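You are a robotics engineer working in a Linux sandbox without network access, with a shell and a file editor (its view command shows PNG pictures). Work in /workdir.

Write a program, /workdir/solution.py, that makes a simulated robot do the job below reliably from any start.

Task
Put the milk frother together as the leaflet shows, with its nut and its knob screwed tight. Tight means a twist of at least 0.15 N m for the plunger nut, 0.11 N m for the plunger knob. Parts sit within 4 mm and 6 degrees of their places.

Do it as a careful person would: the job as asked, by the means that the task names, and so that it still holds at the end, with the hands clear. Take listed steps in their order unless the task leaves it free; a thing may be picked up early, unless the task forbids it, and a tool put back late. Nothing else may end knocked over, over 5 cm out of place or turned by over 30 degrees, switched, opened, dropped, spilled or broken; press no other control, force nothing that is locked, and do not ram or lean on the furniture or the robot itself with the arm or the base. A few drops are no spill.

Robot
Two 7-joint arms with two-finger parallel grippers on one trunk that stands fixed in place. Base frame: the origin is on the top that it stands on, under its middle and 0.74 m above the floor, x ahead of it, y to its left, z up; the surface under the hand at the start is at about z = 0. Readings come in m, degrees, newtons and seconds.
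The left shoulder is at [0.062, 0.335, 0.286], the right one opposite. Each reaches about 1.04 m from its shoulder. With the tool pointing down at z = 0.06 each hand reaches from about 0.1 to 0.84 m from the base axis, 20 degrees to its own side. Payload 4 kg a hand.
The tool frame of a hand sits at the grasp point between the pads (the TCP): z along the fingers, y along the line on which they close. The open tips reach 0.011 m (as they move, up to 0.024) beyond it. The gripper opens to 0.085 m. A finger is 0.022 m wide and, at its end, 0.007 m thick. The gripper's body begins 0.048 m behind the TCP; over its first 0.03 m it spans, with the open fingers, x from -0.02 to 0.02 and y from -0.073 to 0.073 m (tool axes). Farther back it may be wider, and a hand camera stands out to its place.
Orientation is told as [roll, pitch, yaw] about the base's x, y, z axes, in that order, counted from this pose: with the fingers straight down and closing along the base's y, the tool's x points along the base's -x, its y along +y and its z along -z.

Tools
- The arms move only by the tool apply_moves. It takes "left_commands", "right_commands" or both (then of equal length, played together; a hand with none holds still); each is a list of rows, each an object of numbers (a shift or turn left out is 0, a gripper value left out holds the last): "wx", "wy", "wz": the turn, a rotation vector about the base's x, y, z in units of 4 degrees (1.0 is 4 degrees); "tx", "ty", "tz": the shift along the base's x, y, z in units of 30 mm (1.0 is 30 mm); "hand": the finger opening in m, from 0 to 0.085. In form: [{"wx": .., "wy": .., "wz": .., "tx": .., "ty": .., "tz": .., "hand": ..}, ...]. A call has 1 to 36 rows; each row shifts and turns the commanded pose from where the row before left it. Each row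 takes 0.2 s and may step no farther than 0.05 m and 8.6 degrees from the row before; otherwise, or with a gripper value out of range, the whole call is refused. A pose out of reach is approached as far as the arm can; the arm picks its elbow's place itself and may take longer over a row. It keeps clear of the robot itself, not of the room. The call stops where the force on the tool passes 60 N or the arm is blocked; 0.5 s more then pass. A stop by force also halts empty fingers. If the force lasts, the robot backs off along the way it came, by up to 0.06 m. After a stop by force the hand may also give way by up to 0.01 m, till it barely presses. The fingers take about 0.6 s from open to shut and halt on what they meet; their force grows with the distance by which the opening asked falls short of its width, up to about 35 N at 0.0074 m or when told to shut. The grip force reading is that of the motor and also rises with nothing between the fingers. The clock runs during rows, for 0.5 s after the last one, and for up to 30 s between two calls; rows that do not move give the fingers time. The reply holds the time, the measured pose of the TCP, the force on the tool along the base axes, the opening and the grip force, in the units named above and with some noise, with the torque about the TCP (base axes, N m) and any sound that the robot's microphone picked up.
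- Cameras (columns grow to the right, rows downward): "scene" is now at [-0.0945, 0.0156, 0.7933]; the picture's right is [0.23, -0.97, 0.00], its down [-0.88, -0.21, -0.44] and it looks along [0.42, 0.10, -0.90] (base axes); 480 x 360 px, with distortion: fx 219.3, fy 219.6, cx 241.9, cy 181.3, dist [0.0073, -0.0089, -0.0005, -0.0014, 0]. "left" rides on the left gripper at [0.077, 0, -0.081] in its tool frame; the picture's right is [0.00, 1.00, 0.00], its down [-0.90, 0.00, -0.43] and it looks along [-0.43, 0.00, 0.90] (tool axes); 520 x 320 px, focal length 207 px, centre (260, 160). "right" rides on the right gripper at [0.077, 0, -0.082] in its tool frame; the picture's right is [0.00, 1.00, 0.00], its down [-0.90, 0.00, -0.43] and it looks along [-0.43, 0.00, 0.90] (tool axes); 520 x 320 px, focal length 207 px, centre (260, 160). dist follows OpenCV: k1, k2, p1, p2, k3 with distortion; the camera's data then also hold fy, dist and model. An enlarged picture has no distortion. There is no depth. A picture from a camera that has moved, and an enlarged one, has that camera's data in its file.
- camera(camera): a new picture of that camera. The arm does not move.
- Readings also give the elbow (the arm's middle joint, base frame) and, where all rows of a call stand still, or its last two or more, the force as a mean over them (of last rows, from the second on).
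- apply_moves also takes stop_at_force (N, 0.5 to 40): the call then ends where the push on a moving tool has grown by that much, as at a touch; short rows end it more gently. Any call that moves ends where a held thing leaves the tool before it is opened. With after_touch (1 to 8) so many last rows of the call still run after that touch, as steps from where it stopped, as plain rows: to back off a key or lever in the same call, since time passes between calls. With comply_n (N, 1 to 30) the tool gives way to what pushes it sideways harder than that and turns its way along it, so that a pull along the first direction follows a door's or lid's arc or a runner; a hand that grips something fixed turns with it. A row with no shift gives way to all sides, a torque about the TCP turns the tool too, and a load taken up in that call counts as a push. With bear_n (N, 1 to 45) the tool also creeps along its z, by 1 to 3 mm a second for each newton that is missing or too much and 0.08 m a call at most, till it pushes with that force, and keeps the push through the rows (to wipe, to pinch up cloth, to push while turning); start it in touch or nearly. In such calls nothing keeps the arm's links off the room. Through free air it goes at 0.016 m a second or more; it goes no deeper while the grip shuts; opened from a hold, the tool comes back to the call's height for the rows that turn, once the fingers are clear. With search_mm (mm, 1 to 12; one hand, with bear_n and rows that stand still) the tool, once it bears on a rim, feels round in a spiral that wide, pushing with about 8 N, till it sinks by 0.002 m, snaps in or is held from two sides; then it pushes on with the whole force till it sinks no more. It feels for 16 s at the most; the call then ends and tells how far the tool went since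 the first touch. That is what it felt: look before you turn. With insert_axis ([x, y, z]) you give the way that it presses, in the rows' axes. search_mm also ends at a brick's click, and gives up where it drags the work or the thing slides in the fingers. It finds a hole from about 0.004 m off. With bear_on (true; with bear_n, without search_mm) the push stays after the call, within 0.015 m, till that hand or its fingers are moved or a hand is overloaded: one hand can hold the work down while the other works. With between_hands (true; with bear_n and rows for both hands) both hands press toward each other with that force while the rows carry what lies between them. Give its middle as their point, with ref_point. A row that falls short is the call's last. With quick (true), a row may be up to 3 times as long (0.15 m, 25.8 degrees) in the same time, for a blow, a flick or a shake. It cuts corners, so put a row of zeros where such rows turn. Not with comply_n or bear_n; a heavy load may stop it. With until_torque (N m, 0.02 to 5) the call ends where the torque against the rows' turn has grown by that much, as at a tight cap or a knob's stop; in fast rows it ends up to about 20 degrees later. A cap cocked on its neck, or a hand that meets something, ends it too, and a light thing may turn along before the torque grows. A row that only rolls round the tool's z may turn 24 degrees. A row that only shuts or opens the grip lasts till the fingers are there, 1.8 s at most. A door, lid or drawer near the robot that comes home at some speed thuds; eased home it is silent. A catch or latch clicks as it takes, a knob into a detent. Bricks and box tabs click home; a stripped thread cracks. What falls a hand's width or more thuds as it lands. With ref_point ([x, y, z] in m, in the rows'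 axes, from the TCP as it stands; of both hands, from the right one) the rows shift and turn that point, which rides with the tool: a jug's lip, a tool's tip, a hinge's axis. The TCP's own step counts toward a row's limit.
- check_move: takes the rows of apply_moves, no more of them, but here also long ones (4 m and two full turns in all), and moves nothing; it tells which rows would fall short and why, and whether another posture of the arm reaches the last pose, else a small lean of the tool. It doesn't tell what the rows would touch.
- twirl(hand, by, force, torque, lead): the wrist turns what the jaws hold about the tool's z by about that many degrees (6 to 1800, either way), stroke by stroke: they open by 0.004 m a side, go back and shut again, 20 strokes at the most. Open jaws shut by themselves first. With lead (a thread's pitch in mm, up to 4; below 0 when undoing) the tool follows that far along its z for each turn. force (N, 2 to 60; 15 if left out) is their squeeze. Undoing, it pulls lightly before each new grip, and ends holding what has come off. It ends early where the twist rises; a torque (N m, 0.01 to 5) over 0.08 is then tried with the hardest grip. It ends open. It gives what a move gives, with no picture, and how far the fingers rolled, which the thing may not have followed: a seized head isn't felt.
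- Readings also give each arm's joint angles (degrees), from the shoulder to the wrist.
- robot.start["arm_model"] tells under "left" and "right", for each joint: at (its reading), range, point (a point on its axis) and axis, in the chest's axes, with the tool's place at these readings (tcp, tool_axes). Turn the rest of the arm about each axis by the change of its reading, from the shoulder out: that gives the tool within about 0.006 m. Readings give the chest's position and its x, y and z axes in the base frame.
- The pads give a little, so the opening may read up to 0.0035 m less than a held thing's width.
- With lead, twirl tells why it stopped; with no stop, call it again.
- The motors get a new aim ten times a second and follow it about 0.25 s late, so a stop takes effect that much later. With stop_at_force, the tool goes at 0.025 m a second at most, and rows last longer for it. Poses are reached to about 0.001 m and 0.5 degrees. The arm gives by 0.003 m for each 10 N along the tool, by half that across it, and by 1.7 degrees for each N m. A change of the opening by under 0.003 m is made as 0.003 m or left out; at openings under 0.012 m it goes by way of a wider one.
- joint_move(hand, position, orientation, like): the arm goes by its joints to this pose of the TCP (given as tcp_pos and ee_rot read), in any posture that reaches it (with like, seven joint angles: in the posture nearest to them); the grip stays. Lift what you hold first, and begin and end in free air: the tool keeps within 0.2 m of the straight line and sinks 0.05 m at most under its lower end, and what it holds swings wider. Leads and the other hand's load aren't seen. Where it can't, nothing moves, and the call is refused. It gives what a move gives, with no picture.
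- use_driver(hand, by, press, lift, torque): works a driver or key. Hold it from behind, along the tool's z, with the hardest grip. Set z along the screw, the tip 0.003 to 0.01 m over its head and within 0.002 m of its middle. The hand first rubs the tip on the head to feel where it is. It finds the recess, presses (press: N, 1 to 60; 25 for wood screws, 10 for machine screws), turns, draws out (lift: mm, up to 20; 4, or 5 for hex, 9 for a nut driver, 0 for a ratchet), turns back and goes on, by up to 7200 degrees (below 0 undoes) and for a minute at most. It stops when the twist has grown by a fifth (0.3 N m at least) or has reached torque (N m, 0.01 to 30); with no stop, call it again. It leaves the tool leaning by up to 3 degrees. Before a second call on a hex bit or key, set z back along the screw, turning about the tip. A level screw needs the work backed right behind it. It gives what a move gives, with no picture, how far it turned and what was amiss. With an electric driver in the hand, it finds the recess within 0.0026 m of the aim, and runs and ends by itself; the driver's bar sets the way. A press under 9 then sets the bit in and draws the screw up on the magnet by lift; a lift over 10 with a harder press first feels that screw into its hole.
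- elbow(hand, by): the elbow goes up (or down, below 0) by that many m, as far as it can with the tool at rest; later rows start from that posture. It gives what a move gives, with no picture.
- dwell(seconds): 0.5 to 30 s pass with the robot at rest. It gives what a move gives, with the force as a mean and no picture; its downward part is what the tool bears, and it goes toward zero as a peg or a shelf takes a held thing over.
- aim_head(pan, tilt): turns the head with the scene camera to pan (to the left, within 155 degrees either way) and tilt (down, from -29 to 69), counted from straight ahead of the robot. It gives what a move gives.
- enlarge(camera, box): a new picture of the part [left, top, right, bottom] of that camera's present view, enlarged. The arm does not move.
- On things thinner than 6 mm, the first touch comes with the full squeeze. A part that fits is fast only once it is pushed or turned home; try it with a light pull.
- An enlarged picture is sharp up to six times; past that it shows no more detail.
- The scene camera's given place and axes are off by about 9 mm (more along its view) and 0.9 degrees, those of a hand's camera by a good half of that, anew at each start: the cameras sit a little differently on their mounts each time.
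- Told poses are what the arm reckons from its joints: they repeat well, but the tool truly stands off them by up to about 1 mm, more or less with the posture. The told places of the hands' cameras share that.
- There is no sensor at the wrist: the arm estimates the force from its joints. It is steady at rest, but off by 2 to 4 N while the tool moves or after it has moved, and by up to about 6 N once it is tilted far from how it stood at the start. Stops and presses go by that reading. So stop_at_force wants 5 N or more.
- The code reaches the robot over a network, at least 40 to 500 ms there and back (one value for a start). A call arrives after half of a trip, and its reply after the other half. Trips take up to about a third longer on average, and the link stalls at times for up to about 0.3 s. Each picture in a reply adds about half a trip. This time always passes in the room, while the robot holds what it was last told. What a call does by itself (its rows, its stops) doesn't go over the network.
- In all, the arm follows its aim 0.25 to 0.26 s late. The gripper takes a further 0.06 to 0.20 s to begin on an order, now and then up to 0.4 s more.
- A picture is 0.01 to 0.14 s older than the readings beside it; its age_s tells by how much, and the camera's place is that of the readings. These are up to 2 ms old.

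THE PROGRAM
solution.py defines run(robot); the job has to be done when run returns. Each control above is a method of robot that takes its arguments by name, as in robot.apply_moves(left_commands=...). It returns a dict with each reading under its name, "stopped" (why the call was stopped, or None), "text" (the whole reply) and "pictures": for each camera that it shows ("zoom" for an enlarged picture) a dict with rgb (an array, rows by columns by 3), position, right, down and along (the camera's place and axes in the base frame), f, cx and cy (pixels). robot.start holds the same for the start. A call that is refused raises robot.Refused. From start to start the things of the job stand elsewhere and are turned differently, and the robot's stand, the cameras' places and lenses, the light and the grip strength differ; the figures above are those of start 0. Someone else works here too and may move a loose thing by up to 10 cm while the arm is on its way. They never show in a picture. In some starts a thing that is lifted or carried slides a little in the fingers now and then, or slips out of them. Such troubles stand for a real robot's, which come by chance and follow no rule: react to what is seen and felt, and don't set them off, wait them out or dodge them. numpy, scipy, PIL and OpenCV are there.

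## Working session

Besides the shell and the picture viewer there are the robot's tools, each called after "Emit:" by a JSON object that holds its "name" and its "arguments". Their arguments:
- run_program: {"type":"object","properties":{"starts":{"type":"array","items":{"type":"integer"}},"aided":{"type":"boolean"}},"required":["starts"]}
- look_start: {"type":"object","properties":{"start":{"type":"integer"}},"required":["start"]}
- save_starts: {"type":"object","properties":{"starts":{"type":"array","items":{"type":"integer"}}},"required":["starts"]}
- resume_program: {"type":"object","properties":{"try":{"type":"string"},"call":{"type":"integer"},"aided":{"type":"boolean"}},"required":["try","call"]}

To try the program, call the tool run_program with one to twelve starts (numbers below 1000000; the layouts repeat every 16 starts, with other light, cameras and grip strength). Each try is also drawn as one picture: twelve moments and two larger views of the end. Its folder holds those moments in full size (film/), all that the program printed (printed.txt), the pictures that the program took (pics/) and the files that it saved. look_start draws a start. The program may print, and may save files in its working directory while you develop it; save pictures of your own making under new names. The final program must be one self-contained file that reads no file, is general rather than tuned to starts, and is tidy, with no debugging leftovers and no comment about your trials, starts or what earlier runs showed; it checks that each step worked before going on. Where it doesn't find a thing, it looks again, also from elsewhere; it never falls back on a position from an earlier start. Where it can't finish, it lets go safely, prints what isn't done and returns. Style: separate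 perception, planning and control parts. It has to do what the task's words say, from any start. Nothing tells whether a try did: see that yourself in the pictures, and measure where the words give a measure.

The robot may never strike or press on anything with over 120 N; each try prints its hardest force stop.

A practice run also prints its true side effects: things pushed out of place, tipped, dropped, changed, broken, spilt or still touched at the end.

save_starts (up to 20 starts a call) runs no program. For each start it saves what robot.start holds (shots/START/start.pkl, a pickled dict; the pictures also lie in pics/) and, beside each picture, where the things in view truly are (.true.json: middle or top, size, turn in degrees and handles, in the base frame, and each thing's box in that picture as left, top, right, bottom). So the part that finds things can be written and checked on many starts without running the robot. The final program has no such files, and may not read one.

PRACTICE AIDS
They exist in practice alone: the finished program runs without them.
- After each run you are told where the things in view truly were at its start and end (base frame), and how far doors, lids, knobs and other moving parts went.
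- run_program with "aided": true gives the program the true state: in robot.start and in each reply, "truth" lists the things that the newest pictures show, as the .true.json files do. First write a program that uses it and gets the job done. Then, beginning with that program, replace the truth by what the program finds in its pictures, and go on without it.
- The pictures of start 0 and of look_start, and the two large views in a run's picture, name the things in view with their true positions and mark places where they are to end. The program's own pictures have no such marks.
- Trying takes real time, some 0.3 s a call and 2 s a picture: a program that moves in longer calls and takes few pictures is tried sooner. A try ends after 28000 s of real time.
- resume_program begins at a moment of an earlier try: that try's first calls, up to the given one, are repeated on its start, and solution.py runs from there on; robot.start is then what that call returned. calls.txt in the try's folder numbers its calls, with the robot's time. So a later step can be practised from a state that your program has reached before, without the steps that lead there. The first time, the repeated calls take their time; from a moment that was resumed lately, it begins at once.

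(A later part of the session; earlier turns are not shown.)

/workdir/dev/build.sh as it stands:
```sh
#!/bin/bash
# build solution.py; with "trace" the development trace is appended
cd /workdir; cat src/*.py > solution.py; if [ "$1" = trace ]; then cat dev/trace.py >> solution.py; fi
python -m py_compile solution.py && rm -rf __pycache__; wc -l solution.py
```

```bash
cd /workdir; dev/build.sh; cat dev/plan_test.py | head -80; (timeout 500 python dev/plan_test.py 0 3 5 > /tmp/p1.txt 2>&1 &) ; timeout 500 python dev/plan_test.py 9 4 13 > /tmp/p2.txt 2>&1; sleep 5; cat /tmp/p1.txt /tmp/p2.txt | cut -c1-220
```

```text
1936 solution.py
exec(open('/workdir/dev/ld.py').read())
sys.path.insert(0,'/workdir/dev'); import fake
HEAD={int(n.split('start')[1])%16:[r for r in rec if r['cam']=='scene'][0]['picture'] for n,rec in recs()}
for k in sys.argv[1:]:
    F=fake.Fake(k); rig=Rig(F); sc=rig.scene; P=rig.planner; use_truth(sc,F.start['truth']); t=time.time(); out=[]
    try:
        for a in rig.arms.values(): a.go(shifted(a.pose,(.36-origin(a.pose)[2])*UP))
        v=View(HEAD.get(int(k),F.start['pictures']['scene'])); b=Board(v); tb=sc.board.place; sc.lay_out(b,Backdrop(v,b),np.r_[[(*a.chain.foot,.13) for a in rig.arms.values()],rig.balls()])
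        sc.board.place=sc.backdrop.place=shifted(b.place,origin(tb)-origin(b.place))
        for s in rig.arms:
            p=P.calibration(s); a=rig.begin(p,'cal'); a.go(*p.stations); out.append('cal %.0f'%p.cost)
        for n in (PLUNGER,COARSE,SPACER,FINE,NUT,LOADED,LID,KNOB):
            if n==LOADED:
                t0=time.time(); sd,spot=P.workplace(sc.things[PLUNGER]); p=P.pick([sd],LOADED,sc.things[PLUNGER]); a=rig.begin(p,'out'); g=np.linalg.inv(p.stations[-1])@sc.things.pop(PLUNGER)
                p2=P.set_down(a.side,LOADED,g,spot[None]); rig.begin(p2,'down'); sc.things[LOADED]=upright(spot)
                top,w=P.two_hands(spot); S=rig.begin(w,'side'); T=rig.start(P.twirl(top.side,spot,True),'top'); S.go(*w.stations[1:]); S.go(w.stations[0])
                out.append('\n     nut: spot %s out %.0f down %.0f top %s %.0f side %.0f %s cpu %.0f\n    '%(((spot-origin(sc.board.place))[:2]@sc.board.place[:2,:2]).round(2),p.cost,p2.cost,top.side,top.cost,w.cost,w.joints.round(),time.time()-t0))
            if n not in sc.things: out.append(n+' unseen'); continue
            fs=P.fitters(n); p=P.pick(fs,n,sc.things[n]) or (out.append('OTHER') or P.pick(SIDES,n,sc.things[n])); a=rig.begin(p,n); g=np.linalg.inv(p.stations[-1])@sc.things.pop(n)
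            if n==KNOB:
                q=P.set_down(a.side,n,g@pose(0*UP,rotation([0,70,0])),P.free_spots()[0][:12:2]); out.append('(down %s)'%(q and '%.0f'%q.cost))
            q=P.fitting(a.side,n,g); rig.begin(q,'fit '+n)
            out.append('%s %s %.0f/%.0f%s'%(n[:6],a.side[0],p.cost,q.cost,' lean %.0f'%angle(g[:3,2],-UP) if angle(g[:3,2],-UP)>1 else ''))
            if n in(PLUNGER,LOADED): sc.things[PLUNGER]=upright(origin(sc.things[JUG])+JUG_FLOOR*UP)
    except Trouble as e: out.append('TROUBLE '+str(e))
    print(k,' | '.join(out),'cpu %.0f'%(time.time()-t),'t',round(F.t),flush=True)
0 cal 11 | cal 12 | plunge l 3/2 | coarse l 2/2 | spacer l 6/2 | fine s l 3/3 | nut r 17/0 lean 10 | 
     nut: spot [-0.3  -0.06] out 2 down 2 top left 7 side 9 [ 37.  52. -50.  86. 117.  32.  88.] cpu 23
     | plunge l 1/2 | lid r 1/2 | (down 52) | knob r 6/8 cpu 42 t 143
3 cal 9 | cal 9 | plunge l 2/2 | coarse l 3/2 | spacer l 5/1 lean 10 | fine s r 3/1 | nut r 7/1 lean 10 | 
     nut: spot [-0.12  0.  ] out 3 down 2 top right 8 side 3 [-32.  42.   0.  85. -33. 102. -30.] cpu 10
     | plunge l 3/1 | lid l 2/1 | (down 52) | knob r 10/8 cpu 29 t 153
9 cal 4 | cal 9 | plunge r 2/2 | coarse l 2/3 | spacer r 11/1 | fine s l 1/3 | nut l 5/2 | 
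     nut: spot [-0.12  0.06] out 1 down 1 top right 7 side 4 [-24.  46.   0.  78. -39. 101. -38.] cpu 10
     | plunge l 3/1 | lid r 1/1 | (down 41) | knob r 7/6 cpu 26 t 136
4 cal 9 | cal 9 | plunge r 2/2 | coarse l 2/2 | spacer l 6/2 | fine s l 2/2 | nut l 2/2 | 
     nut: spot [-0.12  0.06] out 1 down 1 top right 7 side 3 [-21.  48.   0.  72. -37. 105. -38.] cpu 11
     | plunge l 2/1 | lid l 1/1 | (down 41) | knob l 2/7 cpu 28 t 122
13 cal 12 | cal 9 | plunge l 3/2 | coarse l 8/3 lean 10 | spacer r 33/0 lean 10 | fine s r 9/1 lean 10 | nut r 3/2 | 
     nut: spot [ 0.18 -0.06] out 1 down 2 top left 7 side 3 [ 15.  39.   0.  92. -37.  95. -32.] cpu 11
     | plunge l 0/2 | lid l 2/2 | (down 30) | knob l 13/8 cpu 27 t 149
```

```bash
cd /workdir; dev/build.sh trace
```

```text
2125 solution.py
```

Emit:
{"name": "run_program", "arguments": {"starts": [32,35,36,37,40,41,42,43,44,45,46,47], "aided": true}}

```text
start 32: the program ran to its end; ended at 422 s after 254 calls; force stops 0; side effects: none; picture: runs/029_start32/film.png
truly, at the start (base frame, m): frother jug middle [0.329, 0.206, 0.063], turned -135.0 degrees; plunger middle [0.379, 0.293, 0.085], turned 24.0 degrees; coarse sieve middle [0.483, 0.313, 0.016], turned -135.0 degrees; fine sieve middle [0.393, 0.421, 0.016], turned -129.0 degrees; sieve spacer middle [0.528, 0.252, 0.008], turned -124.0 degrees; frother lid middle [0.182, 0.036, 0.024], turned 24.0 degrees; plunger nut middle [0.411, 0.156, 0.013], turned -89.0 degrees; plunger knob middle [0.078, 0.059, 0.013], turned -72.0 degrees; frother leaflet middle [0.523, 0.076, 0.133], turned -134.0 degrees; green board middle [0.315, 0.219, 0.005], turned -135.0 degrees
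truly, at the end (base frame, m): frother jug middle [0.329, 0.206, 0.063], turned -135.0 degrees; plunger middle [0.315, 0.219, 0.089], turned -35.0 degrees; coarse sieve middle [0.119, 0.248, 0.006], turned -16.0 degrees; fine sieve middle [0.393, 0.421, 0.016], turned -129.0 degrees; sieve spacer middle [0.528, 0.252, 0.008], turned -124.0 degrees; frother lid middle [0.182, 0.036, 0.024], turned 24.0 degrees; plunger nut middle [0.411, 0.156, 0.013], turned -89.0 degrees; plunger knob middle [0.078, 0.059, 0.013], turned -72.0 degrees; green board middle [0.315, 0.219, 0.005], turned -135.0 degrees; frother leaflet middle [0.523, 0.076, 0.133], turned -134.0 degrees
Trying to put the plunger into the jug: the left arm was stopped: stopped in row 12 (left hand): the held thing left the tool; the commanded pose is now the measured one
Trying to put the coarse sieve on the rod: the left arm was stopped: stopped (left hand): the held thing left the tool; the commanded pose is now the measured one
Trying to put the coarse sieve on the rod: the hand met something on its way to the coarse sieve
Trying to put the coarse sieve on the rod: no way was found to take the coarse sieve
Trying to put the coarse sieve on the rod: no way was found to take the coarse sieve
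Trying to put the coarse sieve on the rod: the hand met something on its way to the coarse sieve
Trying to put the coarse sieve on the rod: the hand met something on its way to the coarse sieve
Not done: put the coarse sieve on the rod; put the spacer on the rod; put the fine sieve on the rod; put the nut on the rod; screw the nut tight; put the plunger back into the jug; put the lid on; put the knob on the rod; screw the knob tight
calls 254 time 421.5 cpu 84

start 35: the program ran to its end; ended at 942 s after 490 calls; force stops 0; side effects: none; picture: runs/029_start35/film.png
truly, at the start (base frame, m): frother jug middle [0.308, 0.12, 0.063], turned 43.0 degrees; plunger middle [0.406, 0.19, 0.085], turned -132.0 degrees; coarse sieve middle [0.465, 0.257, 0.016], turned -132.0 degrees; fine sieve middle [0.165, 0.107, 0.016], turned -105.0 degrees; sieve spacer middle [0.341, 0.215, 0.016], turned -146.0 degrees; frother lid middle [0.176, -0.063, 0.02], turned 15.0 degrees; plunger nut middle [0.225, 0.171, 0.017], turned -79.0 degrees; plunger knob middle [0.248, 0.051, 0.023], turned 113.0 degrees; frother leaflet middle [0.509, 0.004, 0.133], turned -131.0 degrees; green board middle [0.304, 0.153, 0.005], turned -132.0 degrees
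truly, at the end (base frame, m): frother jug middle [0.316, 0.128, 0.063], turned 29.0 degrees; plunger middle [0.325, 0.113, 0.089], turned -86.0 degrees; coarse sieve middle [0.326, 0.113, 0.023], turned 164.0 degrees; sieve spacer middle [0.326, 0.113, 0.034], turned 171.0 degrees; frother lid middle [0.326, 0.112, 0.121], turned 76.0 degrees; plunger knob middle [0.325, 0.113, 0.166], turned -105.0 degrees; green board middle [0.304, 0.154, 0.005], turned -132.0 degrees; frother leaflet middle [0.509, 0.004, 0.133], turned -131.0 degrees
The frother is put together.
calls 490 time 941.7 cpu 79

start 36: the program ran to its end; ended at 1234 s after 580 calls; force stops 0; side effects: none; picture: runs/029_start36/film.png
truly, at the start (base frame, m): frother jug middle [0.329, 0.135, 0.063], turned -135.0 degrees; plunger middle [0.419, 0.179, 0.085], turned -135.0 degrees; coarse sieve middle [0.483, 0.243, 0.016], turned -135.0 degrees; fine sieve middle [0.437, 0.322, 0.016], turned 56.0 degrees; sieve spacer middle [0.365, 0.294, 0.016], turned 131.0 degrees; frother lid middle [0.275, 0.032, 0.024], turned -101.0 degrees; plunger nut middle [0.24, -0.062, 0.017], turned -123.0 degrees; plunger knob middle [0.137, -0.082, 0.013], turned 140.0 degrees; frother leaflet middle [0.514, -0.048, 0.133], turned -141.0 degrees; green board middle [0.315, 0.148, 0.005], turned -135.0 degrees
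truly, at the end (base frame, m): frother jug middle [0.331, 0.136, 0.063], turned -148.0 degrees; plunger middle [0.323, 0.153, 0.089], turned 96.0 degrees; coarse sieve middle [0.323, 0.153, 0.023], turned 75.0 degrees; fine sieve middle [0.323, 0.153, 0.045], turned -106.0 degrees; sieve spacer middle [0.323, 0.153, 0.034], turned -39.0 degrees; frother lid middle [0.322, 0.153, 0.121], turned -143.0 degrees; plunger knob middle [0.323, 0.153, 0.166], turned -55.0 degrees; green board middle [0.316, 0.149, 0.005], turned -135.0 degrees; frother leaflet middle [0.514, -0.048, 0.133], turned -141.0 degrees
Trying to put the nut on the rod: no way was found to take the nut
Trying to put the knob on the rod: the hand missed the knob
Trying to screw the knob tight: the jug is not in view
Trying to screw the knob tight: the jug is not in view
The frother is put together.
calls 580 time 1233.9 cpu 135

start 37: the program ran to its end; ended at 927 s after 512 calls; force stops 0; side effects: none; picture: runs/029_start37/film.png
truly, at the start (base frame, m): frother jug middle [0.329, 0.135, 0.063], turned -135.0 degrees; plunger middle [0.419, 0.179, 0.085], turned -135.0 degrees; coarse sieve middle [0.494, 0.228, 0.016], turned -38.0 degrees; fine sieve middle [0.441, 0.334, 0.016], turned 14.0 degrees; frother lid middle [0.284, 0.047, 0.024], turned 132.0 degrees; plunger nut middle [0.196, -0.056, 0.017], turned 93.0 degrees; plunger knob middle [0.221, -0.007, 0.023], turned -142.0 degrees; frother leaflet middle [0.507, -0.033, 0.133], turned -142.0 degrees; green board middle [0.315, 0.148, 0.005], turned -135.0 degrees
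truly, at the end (base frame, m): frother jug middle [0.322, 0.137, 0.063], turned -146.0 degrees; plunger middle [0.31, 0.152, 0.089], turned -76.0 degrees; coarse sieve middle [0.31, 0.153, 0.023], turned 22.0 degrees; fine sieve middle [0.31, 0.153, 0.045], turned 30.0 degrees; frother lid middle [0.31, 0.153, 0.121], turned 106.0 degrees; plunger knob middle [0.31, 0.152, 0.166], turned 12.0 degrees; green board middle [0.316, 0.149, 0.005], turned -135.0 degrees; frother leaflet middle [0.507, -0.033, 0.133], turned -142.0 degrees
The frother is put together.
calls 512 time 927.4 cpu 86

start 40: the program did not end by itself; ended at 317 s after 166 calls; force stops 0; side effects: none; picture: runs/029_start40/film.png
truly, at the start (base frame, m): frother jug middle [0.329, 0.135, 0.063], turned -135.0 degrees; plunger middle [0.419, 0.179, 0.085], turned -135.0 degrees; coarse sieve middle [0.483, 0.243, 0.016], turned -135.0 degrees; fine sieve middle [0.373, 0.331, 0.016], turned -163.0 degrees; sieve spacer middle [0.158, 0.006, 0.016], turned -11.0 degrees; frother lid middle [0.281, -0.007, 0.024], turned 137.0 degrees; plunger nut middle [0.142, -0.092, 0.007], turned 25.0 degrees; plunger knob middle [0.219, -0.128, 0.013], turned 50.0 degrees; frother leaflet middle [0.502, -0.015, 0.133], turned -137.0 degrees; green board middle [0.315, 0.148, 0.005], turned -135.0 degrees
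truly, at the end (base frame, m): frother jug middle [0.329, 0.135, 0.063], turned -135.0 degrees; plunger middle [0.316, 0.149, 0.089], turned -180.0 degrees; coarse sieve middle [0.316, 0.149, 0.024], turned -172.0 degrees; fine sieve middle [0.316, 0.148, 0.046], turned 153.0 degrees; frother lid middle [0.281, -0.007, 0.024], turned 137.0 degrees; plunger nut middle [0.316, 0.149, 0.064], turned 81.0 degrees; plunger knob middle [0.219, -0.128, 0.013], turned 50.0 degrees; green board middle [0.315, 0.148, 0.005], turned -135.0 degrees; frother leaflet middle [0.502, -0.015, 0.133], turned -137.0 degrees

start 41: the program ran to its end; ended at 570 s after 294 calls; force stops 0; side effects: none; picture: runs/029_start41/film.png
truly, at the start (base frame, m): frother jug middle [0.324, 0.115, 0.063], turned -133.0 degrees; plunger middle [0.409, 0.17, 0.085], turned -9.0 degrees; coarse sieve middle [0.617, 0.272, 0.006], turned -42.0 degrees; fine sieve middle [0.482, 0.329, 0.012], turned -118.0 degrees; sieve spacer middle [0.302, -0.029, 0.006], turned -42.0 degrees; frother lid middle [0.254, 0.019, 0.024], turned -135.0 degrees; plunger nut middle [0.167, -0.056, 0.013], turned 132.0 degrees; plunger knob middle [0.216, 0.162, 0.023], turned 20.0 degrees; frother leaflet middle [0.505, -0.006, 0.133], turned -135.0 degrees; green board middle [0.315, 0.148, 0.005], turned -135.0 degrees
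truly, at the end (base frame, m): frother jug middle [0.324, 0.115, 0.063], turned -133.0 degrees; plunger middle [0.31, 0.128, 0.089], turned -23.0 degrees; coarse sieve middle [0.311, 0.129, 0.024], turned -48.0 degrees; fine sieve middle [0.311, 0.129, 0.046], turned 158.0 degrees; sieve spacer middle [0.31, 0.128, 0.035], turned -35.0 degrees; frother lid middle [0.175, 0.073, 0.024], turned -138.0 degrees; plunger nut middle [0.415, 0.169, 0.017], turned -15.0 degrees; plunger knob middle [0.216, 0.162, 0.023], turned 20.0 degrees; frother leaflet middle [0.505, -0.006, 0.133], turned -135.0 degrees; green board middle [0.315, 0.149, 0.005], turned -135.0 degrees
Trying to put the nut on the rod: the jug is not in view
Trying to put the nut on the rod: the jug is not in view
Trying to put the nut on the rod: the jug is not in view
Trying to put the nut on the rod: the jug is not in view
Trying to put the nut on the rod: the jug is not in view
Trying to put the nut on the rod: the jug is not in view
Not done: put the nut on the rod; screw the nut tight; put the plunger back into the jug; put the lid on; put the knob on the rod; screw the knob tight
calls 294 time 570.1 cpu 88

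start 42: the program ran to its end; ended at 741 s after 444 calls; force stops 0; side effects: fr rod is still touched; picture: runs/029_start42/film.png
truly, at the start (base frame, m): frother jug middle [0.303, 0.175, 0.063], turned 85.0 degrees; plunger middle [0.419, 0.25, 0.085], turned -135.0 degrees; coarse sieve middle [0.483, 0.313, 0.016], turned -135.0 degrees; fine sieve middle [0.409, 0.387, 0.016], turned -135.0 degrees; sieve spacer middle [0.578, 0.41, 0.006], turned -152.0 degrees; frother lid middle [0.178, 0.013, 0.021], turned 38.0 degrees; plunger nut middle [0.077, 0.062, 0.007], turned 102.0 degrees; plunger knob middle [0.129, 0.124, 0.023], turned 31.0 degrees; frother leaflet middle [0.536, 0.042, 0.133], turned -131.0 degrees; green board middle [0.315, 0.219, 0.005], turned -135.0 degrees
truly, at the end (base frame, m): frother jug middle [0.303, 0.175, 0.063], turned 86.0 degrees; plunger middle [0.237, -0.129, 0.216], turned 75.0 degrees; coarse sieve middle [0.238, -0.131, 0.15], turned 105.0 degrees; fine sieve middle [0.237, -0.129, 0.172], turned 150.0 degrees; sieve spacer middle [0.237, -0.13, 0.161], turned 87.0 degrees; frother lid middle [0.178, 0.013, 0.021], turned 38.0 degrees; plunger nut middle [0.237, -0.129, 0.19], turned 42.0 degrees; plunger knob middle [0.129, 0.124, 0.023], turned 31.0 degrees; frother leaflet middle [0.536, 0.042, 0.133], turned -131.0 degrees; green board middle [0.315, 0.219, 0.005], turned -135.0 degrees
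Trying to put the plunger into the jug: the plunger did not go down into the jug
Trying to screw the nut tight: no way was found to put the plunger with its sieves down
no way was found to put the plunger with its sieves down
Trying to screw the nut tight: the plunger with its sieves is nowhere to be seen
Trying to screw the nut tight: the plunger with its sieves is nowhere to be seen
Trying to screw the nut tight: the plunger with its sieves is nowhere to be seen
Trying to screw the nut tight: the plunger with its sieves is nowhere to be seen
Trying to screw the nut tight: the plunger with its sieves is nowhere to be seen
Not done: screw the nut tight; put the plunger back into the jug; put the lid on; put the knob on the rod; screw the knob tight
calls 444 time 740.5 cpu 143

start 43: the program ran to its end; ended at 937 s after 518 calls; force stops 0; side effects: none; picture: runs/029_start43/film.png
truly, at the start (base frame, m): frother jug middle [0.258, 0.206, 0.063], turned 23.0 degrees; plunger middle [0.32, 0.323, 0.085], turned -90.0 degrees; coarse sieve middle [0.32, 0.413, 0.016], turned -90.0 degrees; fine sieve middle [0.211, 0.384, 0.016], turned -177.0 degrees; sieve spacer middle [0.39, 0.404, 0.006], turned 21.0 degrees; frother lid middle [0.328, 0.046, 0.024], turned 167.0 degrees; plunger nut middle [0.237, -0.01, 0.013], turned -91.0 degrees; plunger knob middle [0.211, 0.06, 0.023], turned 9.0 degrees; frother leaflet middle [0.533, 0.264, 0.133], turned -86.0 degrees; green board middle [0.268, 0.228, 0.005], turned -90.0 degrees
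truly, at the end (base frame, m): frother jug middle [0.268, 0.222, 0.063], turned -9.0 degrees; plunger middle [0.264, 0.204, 0.089], turned 179.0 degrees; coarse sieve middle [0.265, 0.204, 0.023], turned -143.0 degrees; fine sieve middle [0.265, 0.205, 0.045], turned -160.0 degrees; sieve spacer middle [0.265, 0.205, 0.034], turned -39.0 degrees; frother lid middle [0.265, 0.204, 0.121], turned 124.0 degrees; plunger knob middle [0.264, 0.204, 0.166], turned 142.0 degrees; green board middle [0.268, 0.228, 0.005], turned -90.0 degrees; frother leaflet middle [0.533, 0.264, 0.133], turned -86.0 degrees
Trying to put the coarse sieve on the rod: the left arm was stopped: stopped in row 6 (left hand): the held thing left the tool; the commanded pose is now the measured one
The frother is put together.
calls 518 time 937.0 cpu 91

start 44: the program ran to its end; ended at 1007 s after 540 calls; force stops 0; side effects: none; picture: runs/029_start44/film.png
truly, at the start (base frame, m): frother jug middle [0.336, 0.129, 0.063], turned -135.0 degrees; plunger middle [0.419, 0.179, 0.085], turned -135.0 degrees; coarse sieve middle [0.483, 0.243, 0.016], turned -135.0 degrees; fine sieve middle [0.433, 0.367, 0.014], turned -16.0 degrees; sieve spacer middle [0.205, 0.098, 0.016], turned -158.0 degrees; frother lid middle [0.275, 0.011, 0.024], turned 30.0 degrees; plunger nut middle [0.294, 0.236, 0.017], turned -144.0 degrees; plunger knob middle [0.134, -0.095, 0.013], turned -11.0 degrees; frother leaflet middle [0.513, 0.003, 0.133], turned -134.0 degrees; green board middle [0.315, 0.148, 0.005], turned -135.0 degrees
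truly, at the end (base frame, m): frother jug middle [0.337, 0.13, 0.063], turned -148.0 degrees; plunger middle [0.328, 0.146, 0.089], turned 76.0 degrees; coarse sieve middle [0.328, 0.146, 0.023], turned 69.0 degrees; fine sieve middle [0.328, 0.146, 0.045], turned 170.0 degrees; frother lid middle [0.328, 0.146, 0.121], turned -14.0 degrees; plunger nut middle [0.328, 0.146, 0.058], turned 123.0 degrees; plunger knob middle [0.328, 0.146, 0.166], turned -116.0 degrees; green board middle [0.316, 0.149, 0.005], turned -135.0 degrees; frother leaflet middle [0.513, 0.003, 0.133], turned -134.0 degrees
Trying to put the spacer on the rod: the hand missed the spacer
Trying to screw the knob tight: the jug is not in view
Trying to screw the knob tight: the jug is not in view
Trying to screw the knob tight: the jug is not in view
The frother is put together.
calls 540 time 1006.7 cpu 100

start 45: the program ran to its end; ended at 411 s after 227 calls; force stops 0; side effects: none; picture: runs/029_start45/film.png
truly, at the start (base frame, m): frother jug middle [0.287, 0.178, 0.063], turned -90.0 degrees; plunger middle [0.32, 0.273, 0.085], turned -90.0 degrees; coarse sieve middle [0.35, 0.365, 0.016], turned -59.0 degrees; fine sieve middle [0.22, 0.334, 0.016], turned 180.0 degrees; frother lid middle [0.296, 0.066, 0.024], turned -73.0 degrees; plunger nut middle [0.222, -0.017, 0.017], turned 88.0 degrees; plunger knob middle [0.433, 0.071, 0.014], turned 48.0 degrees; frother leaflet middle [0.532, 0.197, 0.133], turned -85.0 degrees; green board middle [0.268, 0.178, 0.005], turned -90.0 degrees
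truly, at the end (base frame, m): frother jug middle [0.287, 0.178, 0.063], turned -90.0 degrees; plunger middle [0.268, 0.177, 0.089], turned -165.0 degrees; coarse sieve middle [0.268, 0.178, 0.024], turned -74.0 degrees; fine sieve middle [0.22, 0.334, 0.016], turned 180.0 degrees; frother lid middle [0.296, 0.066, 0.024], turned -73.0 degrees; plunger nut middle [0.222, -0.017, 0.017], turned 88.0 degrees; plunger knob middle [0.433, 0.071, 0.014], turned 48.0 degrees
Trying to put the spacer on the rod: the spacer is not in its place on the rod
Trying to put the spacer on the rod: the spacer is nowhere to be seen
Trying to put the spacer on the rod: the spacer is nowhere to be seen
Trying to put the spacer on the rod: the spacer is nowhere to be seen
Trying to put the spacer on the rod: the spacer is nowhere to be seen
Trying to put the spacer on the rod: the spacer is nowhere to be seen
Not done: put the spacer on the rod; put the fine sieve on the rod; put the nut on the rod; screw the nut tight; put the plunger back into the jug; put the lid on; put the knob on the rod; screw the knob tight
calls 227 time 410.8 cpu 79

start 46: the program ran to its end; ended at 962 s after 486 calls; force stops 0; side effects: none; picture: runs/029_start46/film.png
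truly, at the start (base frame, m): frother jug middle [0.32, 0.142, 0.063], turned 169.0 degrees; plunger middle [0.425, 0.258, 0.085], turned -35.0 degrees; coarse sieve middle [0.488, 0.368, 0.006], turned -140.0 degrees; fine sieve middle [0.336, 0.289, 0.016], turned 71.0 degrees; sieve spacer middle [0.15, -0.018, 0.016], turned -168.0 degrees; frother lid middle [0.244, 0.015, 0.024], turned -126.0 degrees; plunger nut middle [0.212, -0.067, 0.017], turned -168.0 degrees; plunger knob middle [0.156, 0.04, 0.023], turned 50.0 degrees; frother leaflet middle [0.515, -0.016, 0.133], turned -143.0 degrees; green board middle [0.284, 0.153, 0.005], turned -126.0 degrees
truly, at the end (base frame, m): frother jug middle [0.32, 0.159, 0.063], turned 138.0 degrees; plunger middle [0.332, 0.171, 0.089], turned -96.0 degrees; coarse sieve middle [0.333, 0.171, 0.023], turned 142.0 degrees; fine sieve middle [0.333, 0.171, 0.045], turned 51.0 degrees; frother lid middle [0.333, 0.172, 0.121], turned 172.0 degrees; plunger knob middle [0.332, 0.171, 0.166], turned -166.0 degrees; green board middle [0.285, 0.153, 0.005], turned -126.0 degrees; frother leaflet middle [0.515, -0.016, 0.133], turned -143.0 degrees
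The frother is put together.
calls 486 time 962.3 cpu 89

start 47: the program ran to its end; ended at 1265 s after 559 calls; force stops 0; side effects: none; picture: runs/029_start47/film.png
truly, at the start (base frame, m): frother jug middle [0.329, 0.135, 0.063], turned -135.0 degrees; plunger middle [0.419, 0.179, 0.085], turned -135.0 degrees; coarse sieve middle [0.483, 0.243, 0.016], turned -135.0 degrees; fine sieve middle [0.453, 0.346, 0.014], turned 124.0 degrees; sieve spacer middle [0.288, 0.217, 0.016], turned 2.0 degrees; frother lid middle [0.237, -0.033, 0.024], turned 41.0 degrees; plunger nut middle [0.214, 0.069, 0.017], turned 26.0 degrees; plunger knob middle [0.296, 0.042, 0.023], turned -83.0 degrees; frother leaflet middle [0.498, -0.013, 0.133], turned -132.0 degrees; green board middle [0.315, 0.148, 0.005], turned -135.0 degrees
truly, at the end (base frame, m): frother jug middle [0.32, 0.139, 0.063], turned -150.0 degrees; plunger middle [0.31, 0.156, 0.089], turned -133.0 degrees; coarse sieve middle [0.31, 0.157, 0.023], turned -144.0 degrees; fine sieve middle [0.309, 0.157, 0.045], turned 92.0 degrees; sieve spacer middle [0.31, 0.157, 0.034], turned 13.0 degrees; frother lid middle [0.31, 0.156, 0.121], turned -4.0 degrees; plunger knob middle [0.31, 0.156, 0.166], turned 40.0 degrees; green board middle [0.316, 0.149, 0.005], turned -135.0 degrees; frother leaflet middle [0.498, -0.013, 0.133], turned -132.0 degrees
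Trying to put the plunger into the jug: the left arm was stopped: stopped in row 5 (left hand): the held thing left the tool; the commanded pose is now the measured one
Trying to put the coarse sieve on the rod: the left arm was stopped: stopped in row 15 (left hand): the held thing left the tool; the commanded pose is now the measured one
Trying to screw the knob tight: the jug is not in view
The frother is put together.
calls 559 time 1265.2 cpu 105
```

```bash
cd /workdir; cat dev/tight.py; python dev/tight.py '029*'; cat dev/tr.sh
```

```text
"""relative yaw of nut/knob against plunger through the tightening, from aided traces"""
import re,sys,glob
w=lambda a:(a+180)%360-180
for f in sorted(glob.glob(f'/workdir/runs/{sys.argv[1]}/trace.txt')):
    Y={};Z={};out=[];mode=None;grip=0
    def snap(n): return (Y.get(n,0),Y.get('plunger',0))
    for l in open(f):
        m=re.search(r'\* truth (.*?) \[(.*?)\] (\S+)',l)
        if m: Y[m.group(1)]=float(m.group(3)); Z[m.group(1)]=eval(m.group(2))[2]
        m=re.search(r' grip (\d+\.\d)',l)
        if m and 'open' in l: grip=max(grip,float(m.group(1)))
        for tag,n in (('turn_nut_tight','plunger nut'),('turn_knob_tight','plunger knob')):
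            if '> '+tag in l: mode=n; s0=snap(n); seq=[]; F=0
        if mode:
            m=re.search(r'upthrust .*-> (\S+)',l)
            if m: F=max(F,float(m.group(1)))
            if ' grip ' in l and '. grip' in l:
                s=snap(mode); seq.append('%d/%d'%(w(s0[0]-s[0]-s0[1]+s[1]),w(s0[1]-s[1])))
            if '< attempt' in l or 'TROUBLE' in l:
                s=snap(mode); out.append('%s rel %d plunger %d F %.0f z %.3f  %s'%(mode[8:],w(s0[0]-s[0]-s0[1]+s[1]),w(s0[1]-s[1]),F,Z[mode]-Z['plunger'],' '.join(dict.fromkeys(seq)))); mode=None
    print(f.split('/')[-2],'grip',grip,' | '.join(out))
029_start32 grip 20.1 
029_start35 grip 28.7 nut rel 40 plunger 51 F 22 z -0.031  0/0 2/-1 25/2 37/14 40/33 40/51 | knob rel 15 plunger 30 F 19 z 0.077  0/0 15/30
029_start36 grip 27.3 nut rel 42 plunger 48 F 23 z -0.031  0/0 3/-2 24/2 32/16 38/28 42/48 | knob rel 13 plunger 16 F 22 z 0.077  0/0 13/16
029_start37 grip 24.5 nut rel 38 plunger 49 F 21 z -0.031  0/0 1/-1 24/2 34/16 38/36 38/49 | knob rel 14 plunger 19 F 19 z 0.077  0/0 14/19
029_start40 grip 40.6 
029_start41 grip 20.4 
029_start42 grip 21.2 
029_start43 grip 23.6 nut rel 39 plunger 50 F 20 z -0.031  0/0 1/-1 23/2 35/15 39/34 39/50 | knob rel 14 plunger 30 F 17 z 0.077  0/0 14/30
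029_start44 grip 39.5 nut rel 32 plunger 64 F 23 z -0.031  0/0 -1/0 15/8 26/21 31/41 32/64 | knob rel 11 plunger 33 F 17 z 0.077  0/0 11/33
029_start45 grip 42.0 
029_start46 grip 39.5 nut rel 35 plunger 60 F 22 z -0.031  0/0 4/-2 22/5 30/21 33/42 35/60 | knob rel 1 plunger 0 F 19 z 0.077  0/0 1/0
029_start47 grip 24.5 nut rel 37 plunger 44 F 23 z -0.031  0/0 -2/0 20/2 32/15 37/33 37/44 | knob rel 16 plunger 26 F 20 z 0.077  0/0 16/26
#!/bin/bash
# dev/tr.sh RUN FROM TO [pattern]: compact view of a trace
awk -v a=${2:-0} -v b=${3:-99999} '$1>=a && $1<=b' runs/$1/trace.txt | grep -vE "leads|> (glance|check_grasp|see_grasp|see_rod|see_jug|see_from|tool_for|release|inspect|nut_gap|see_on)|< (see_rod|see_grasp|tool_for|see_jug|go_to|pick|see_from|inspect)" | grep -E "${4:-.}" | sed -E 's/ +/ /g; s/\[ /[/g; s/ \]/]/g; s/-> None //; s/stopped in row ([0-9]+) .*as the tool got/row \1 force/; s/\.([],\ ])/\1/g' | cut -c1-${W:-190}
```

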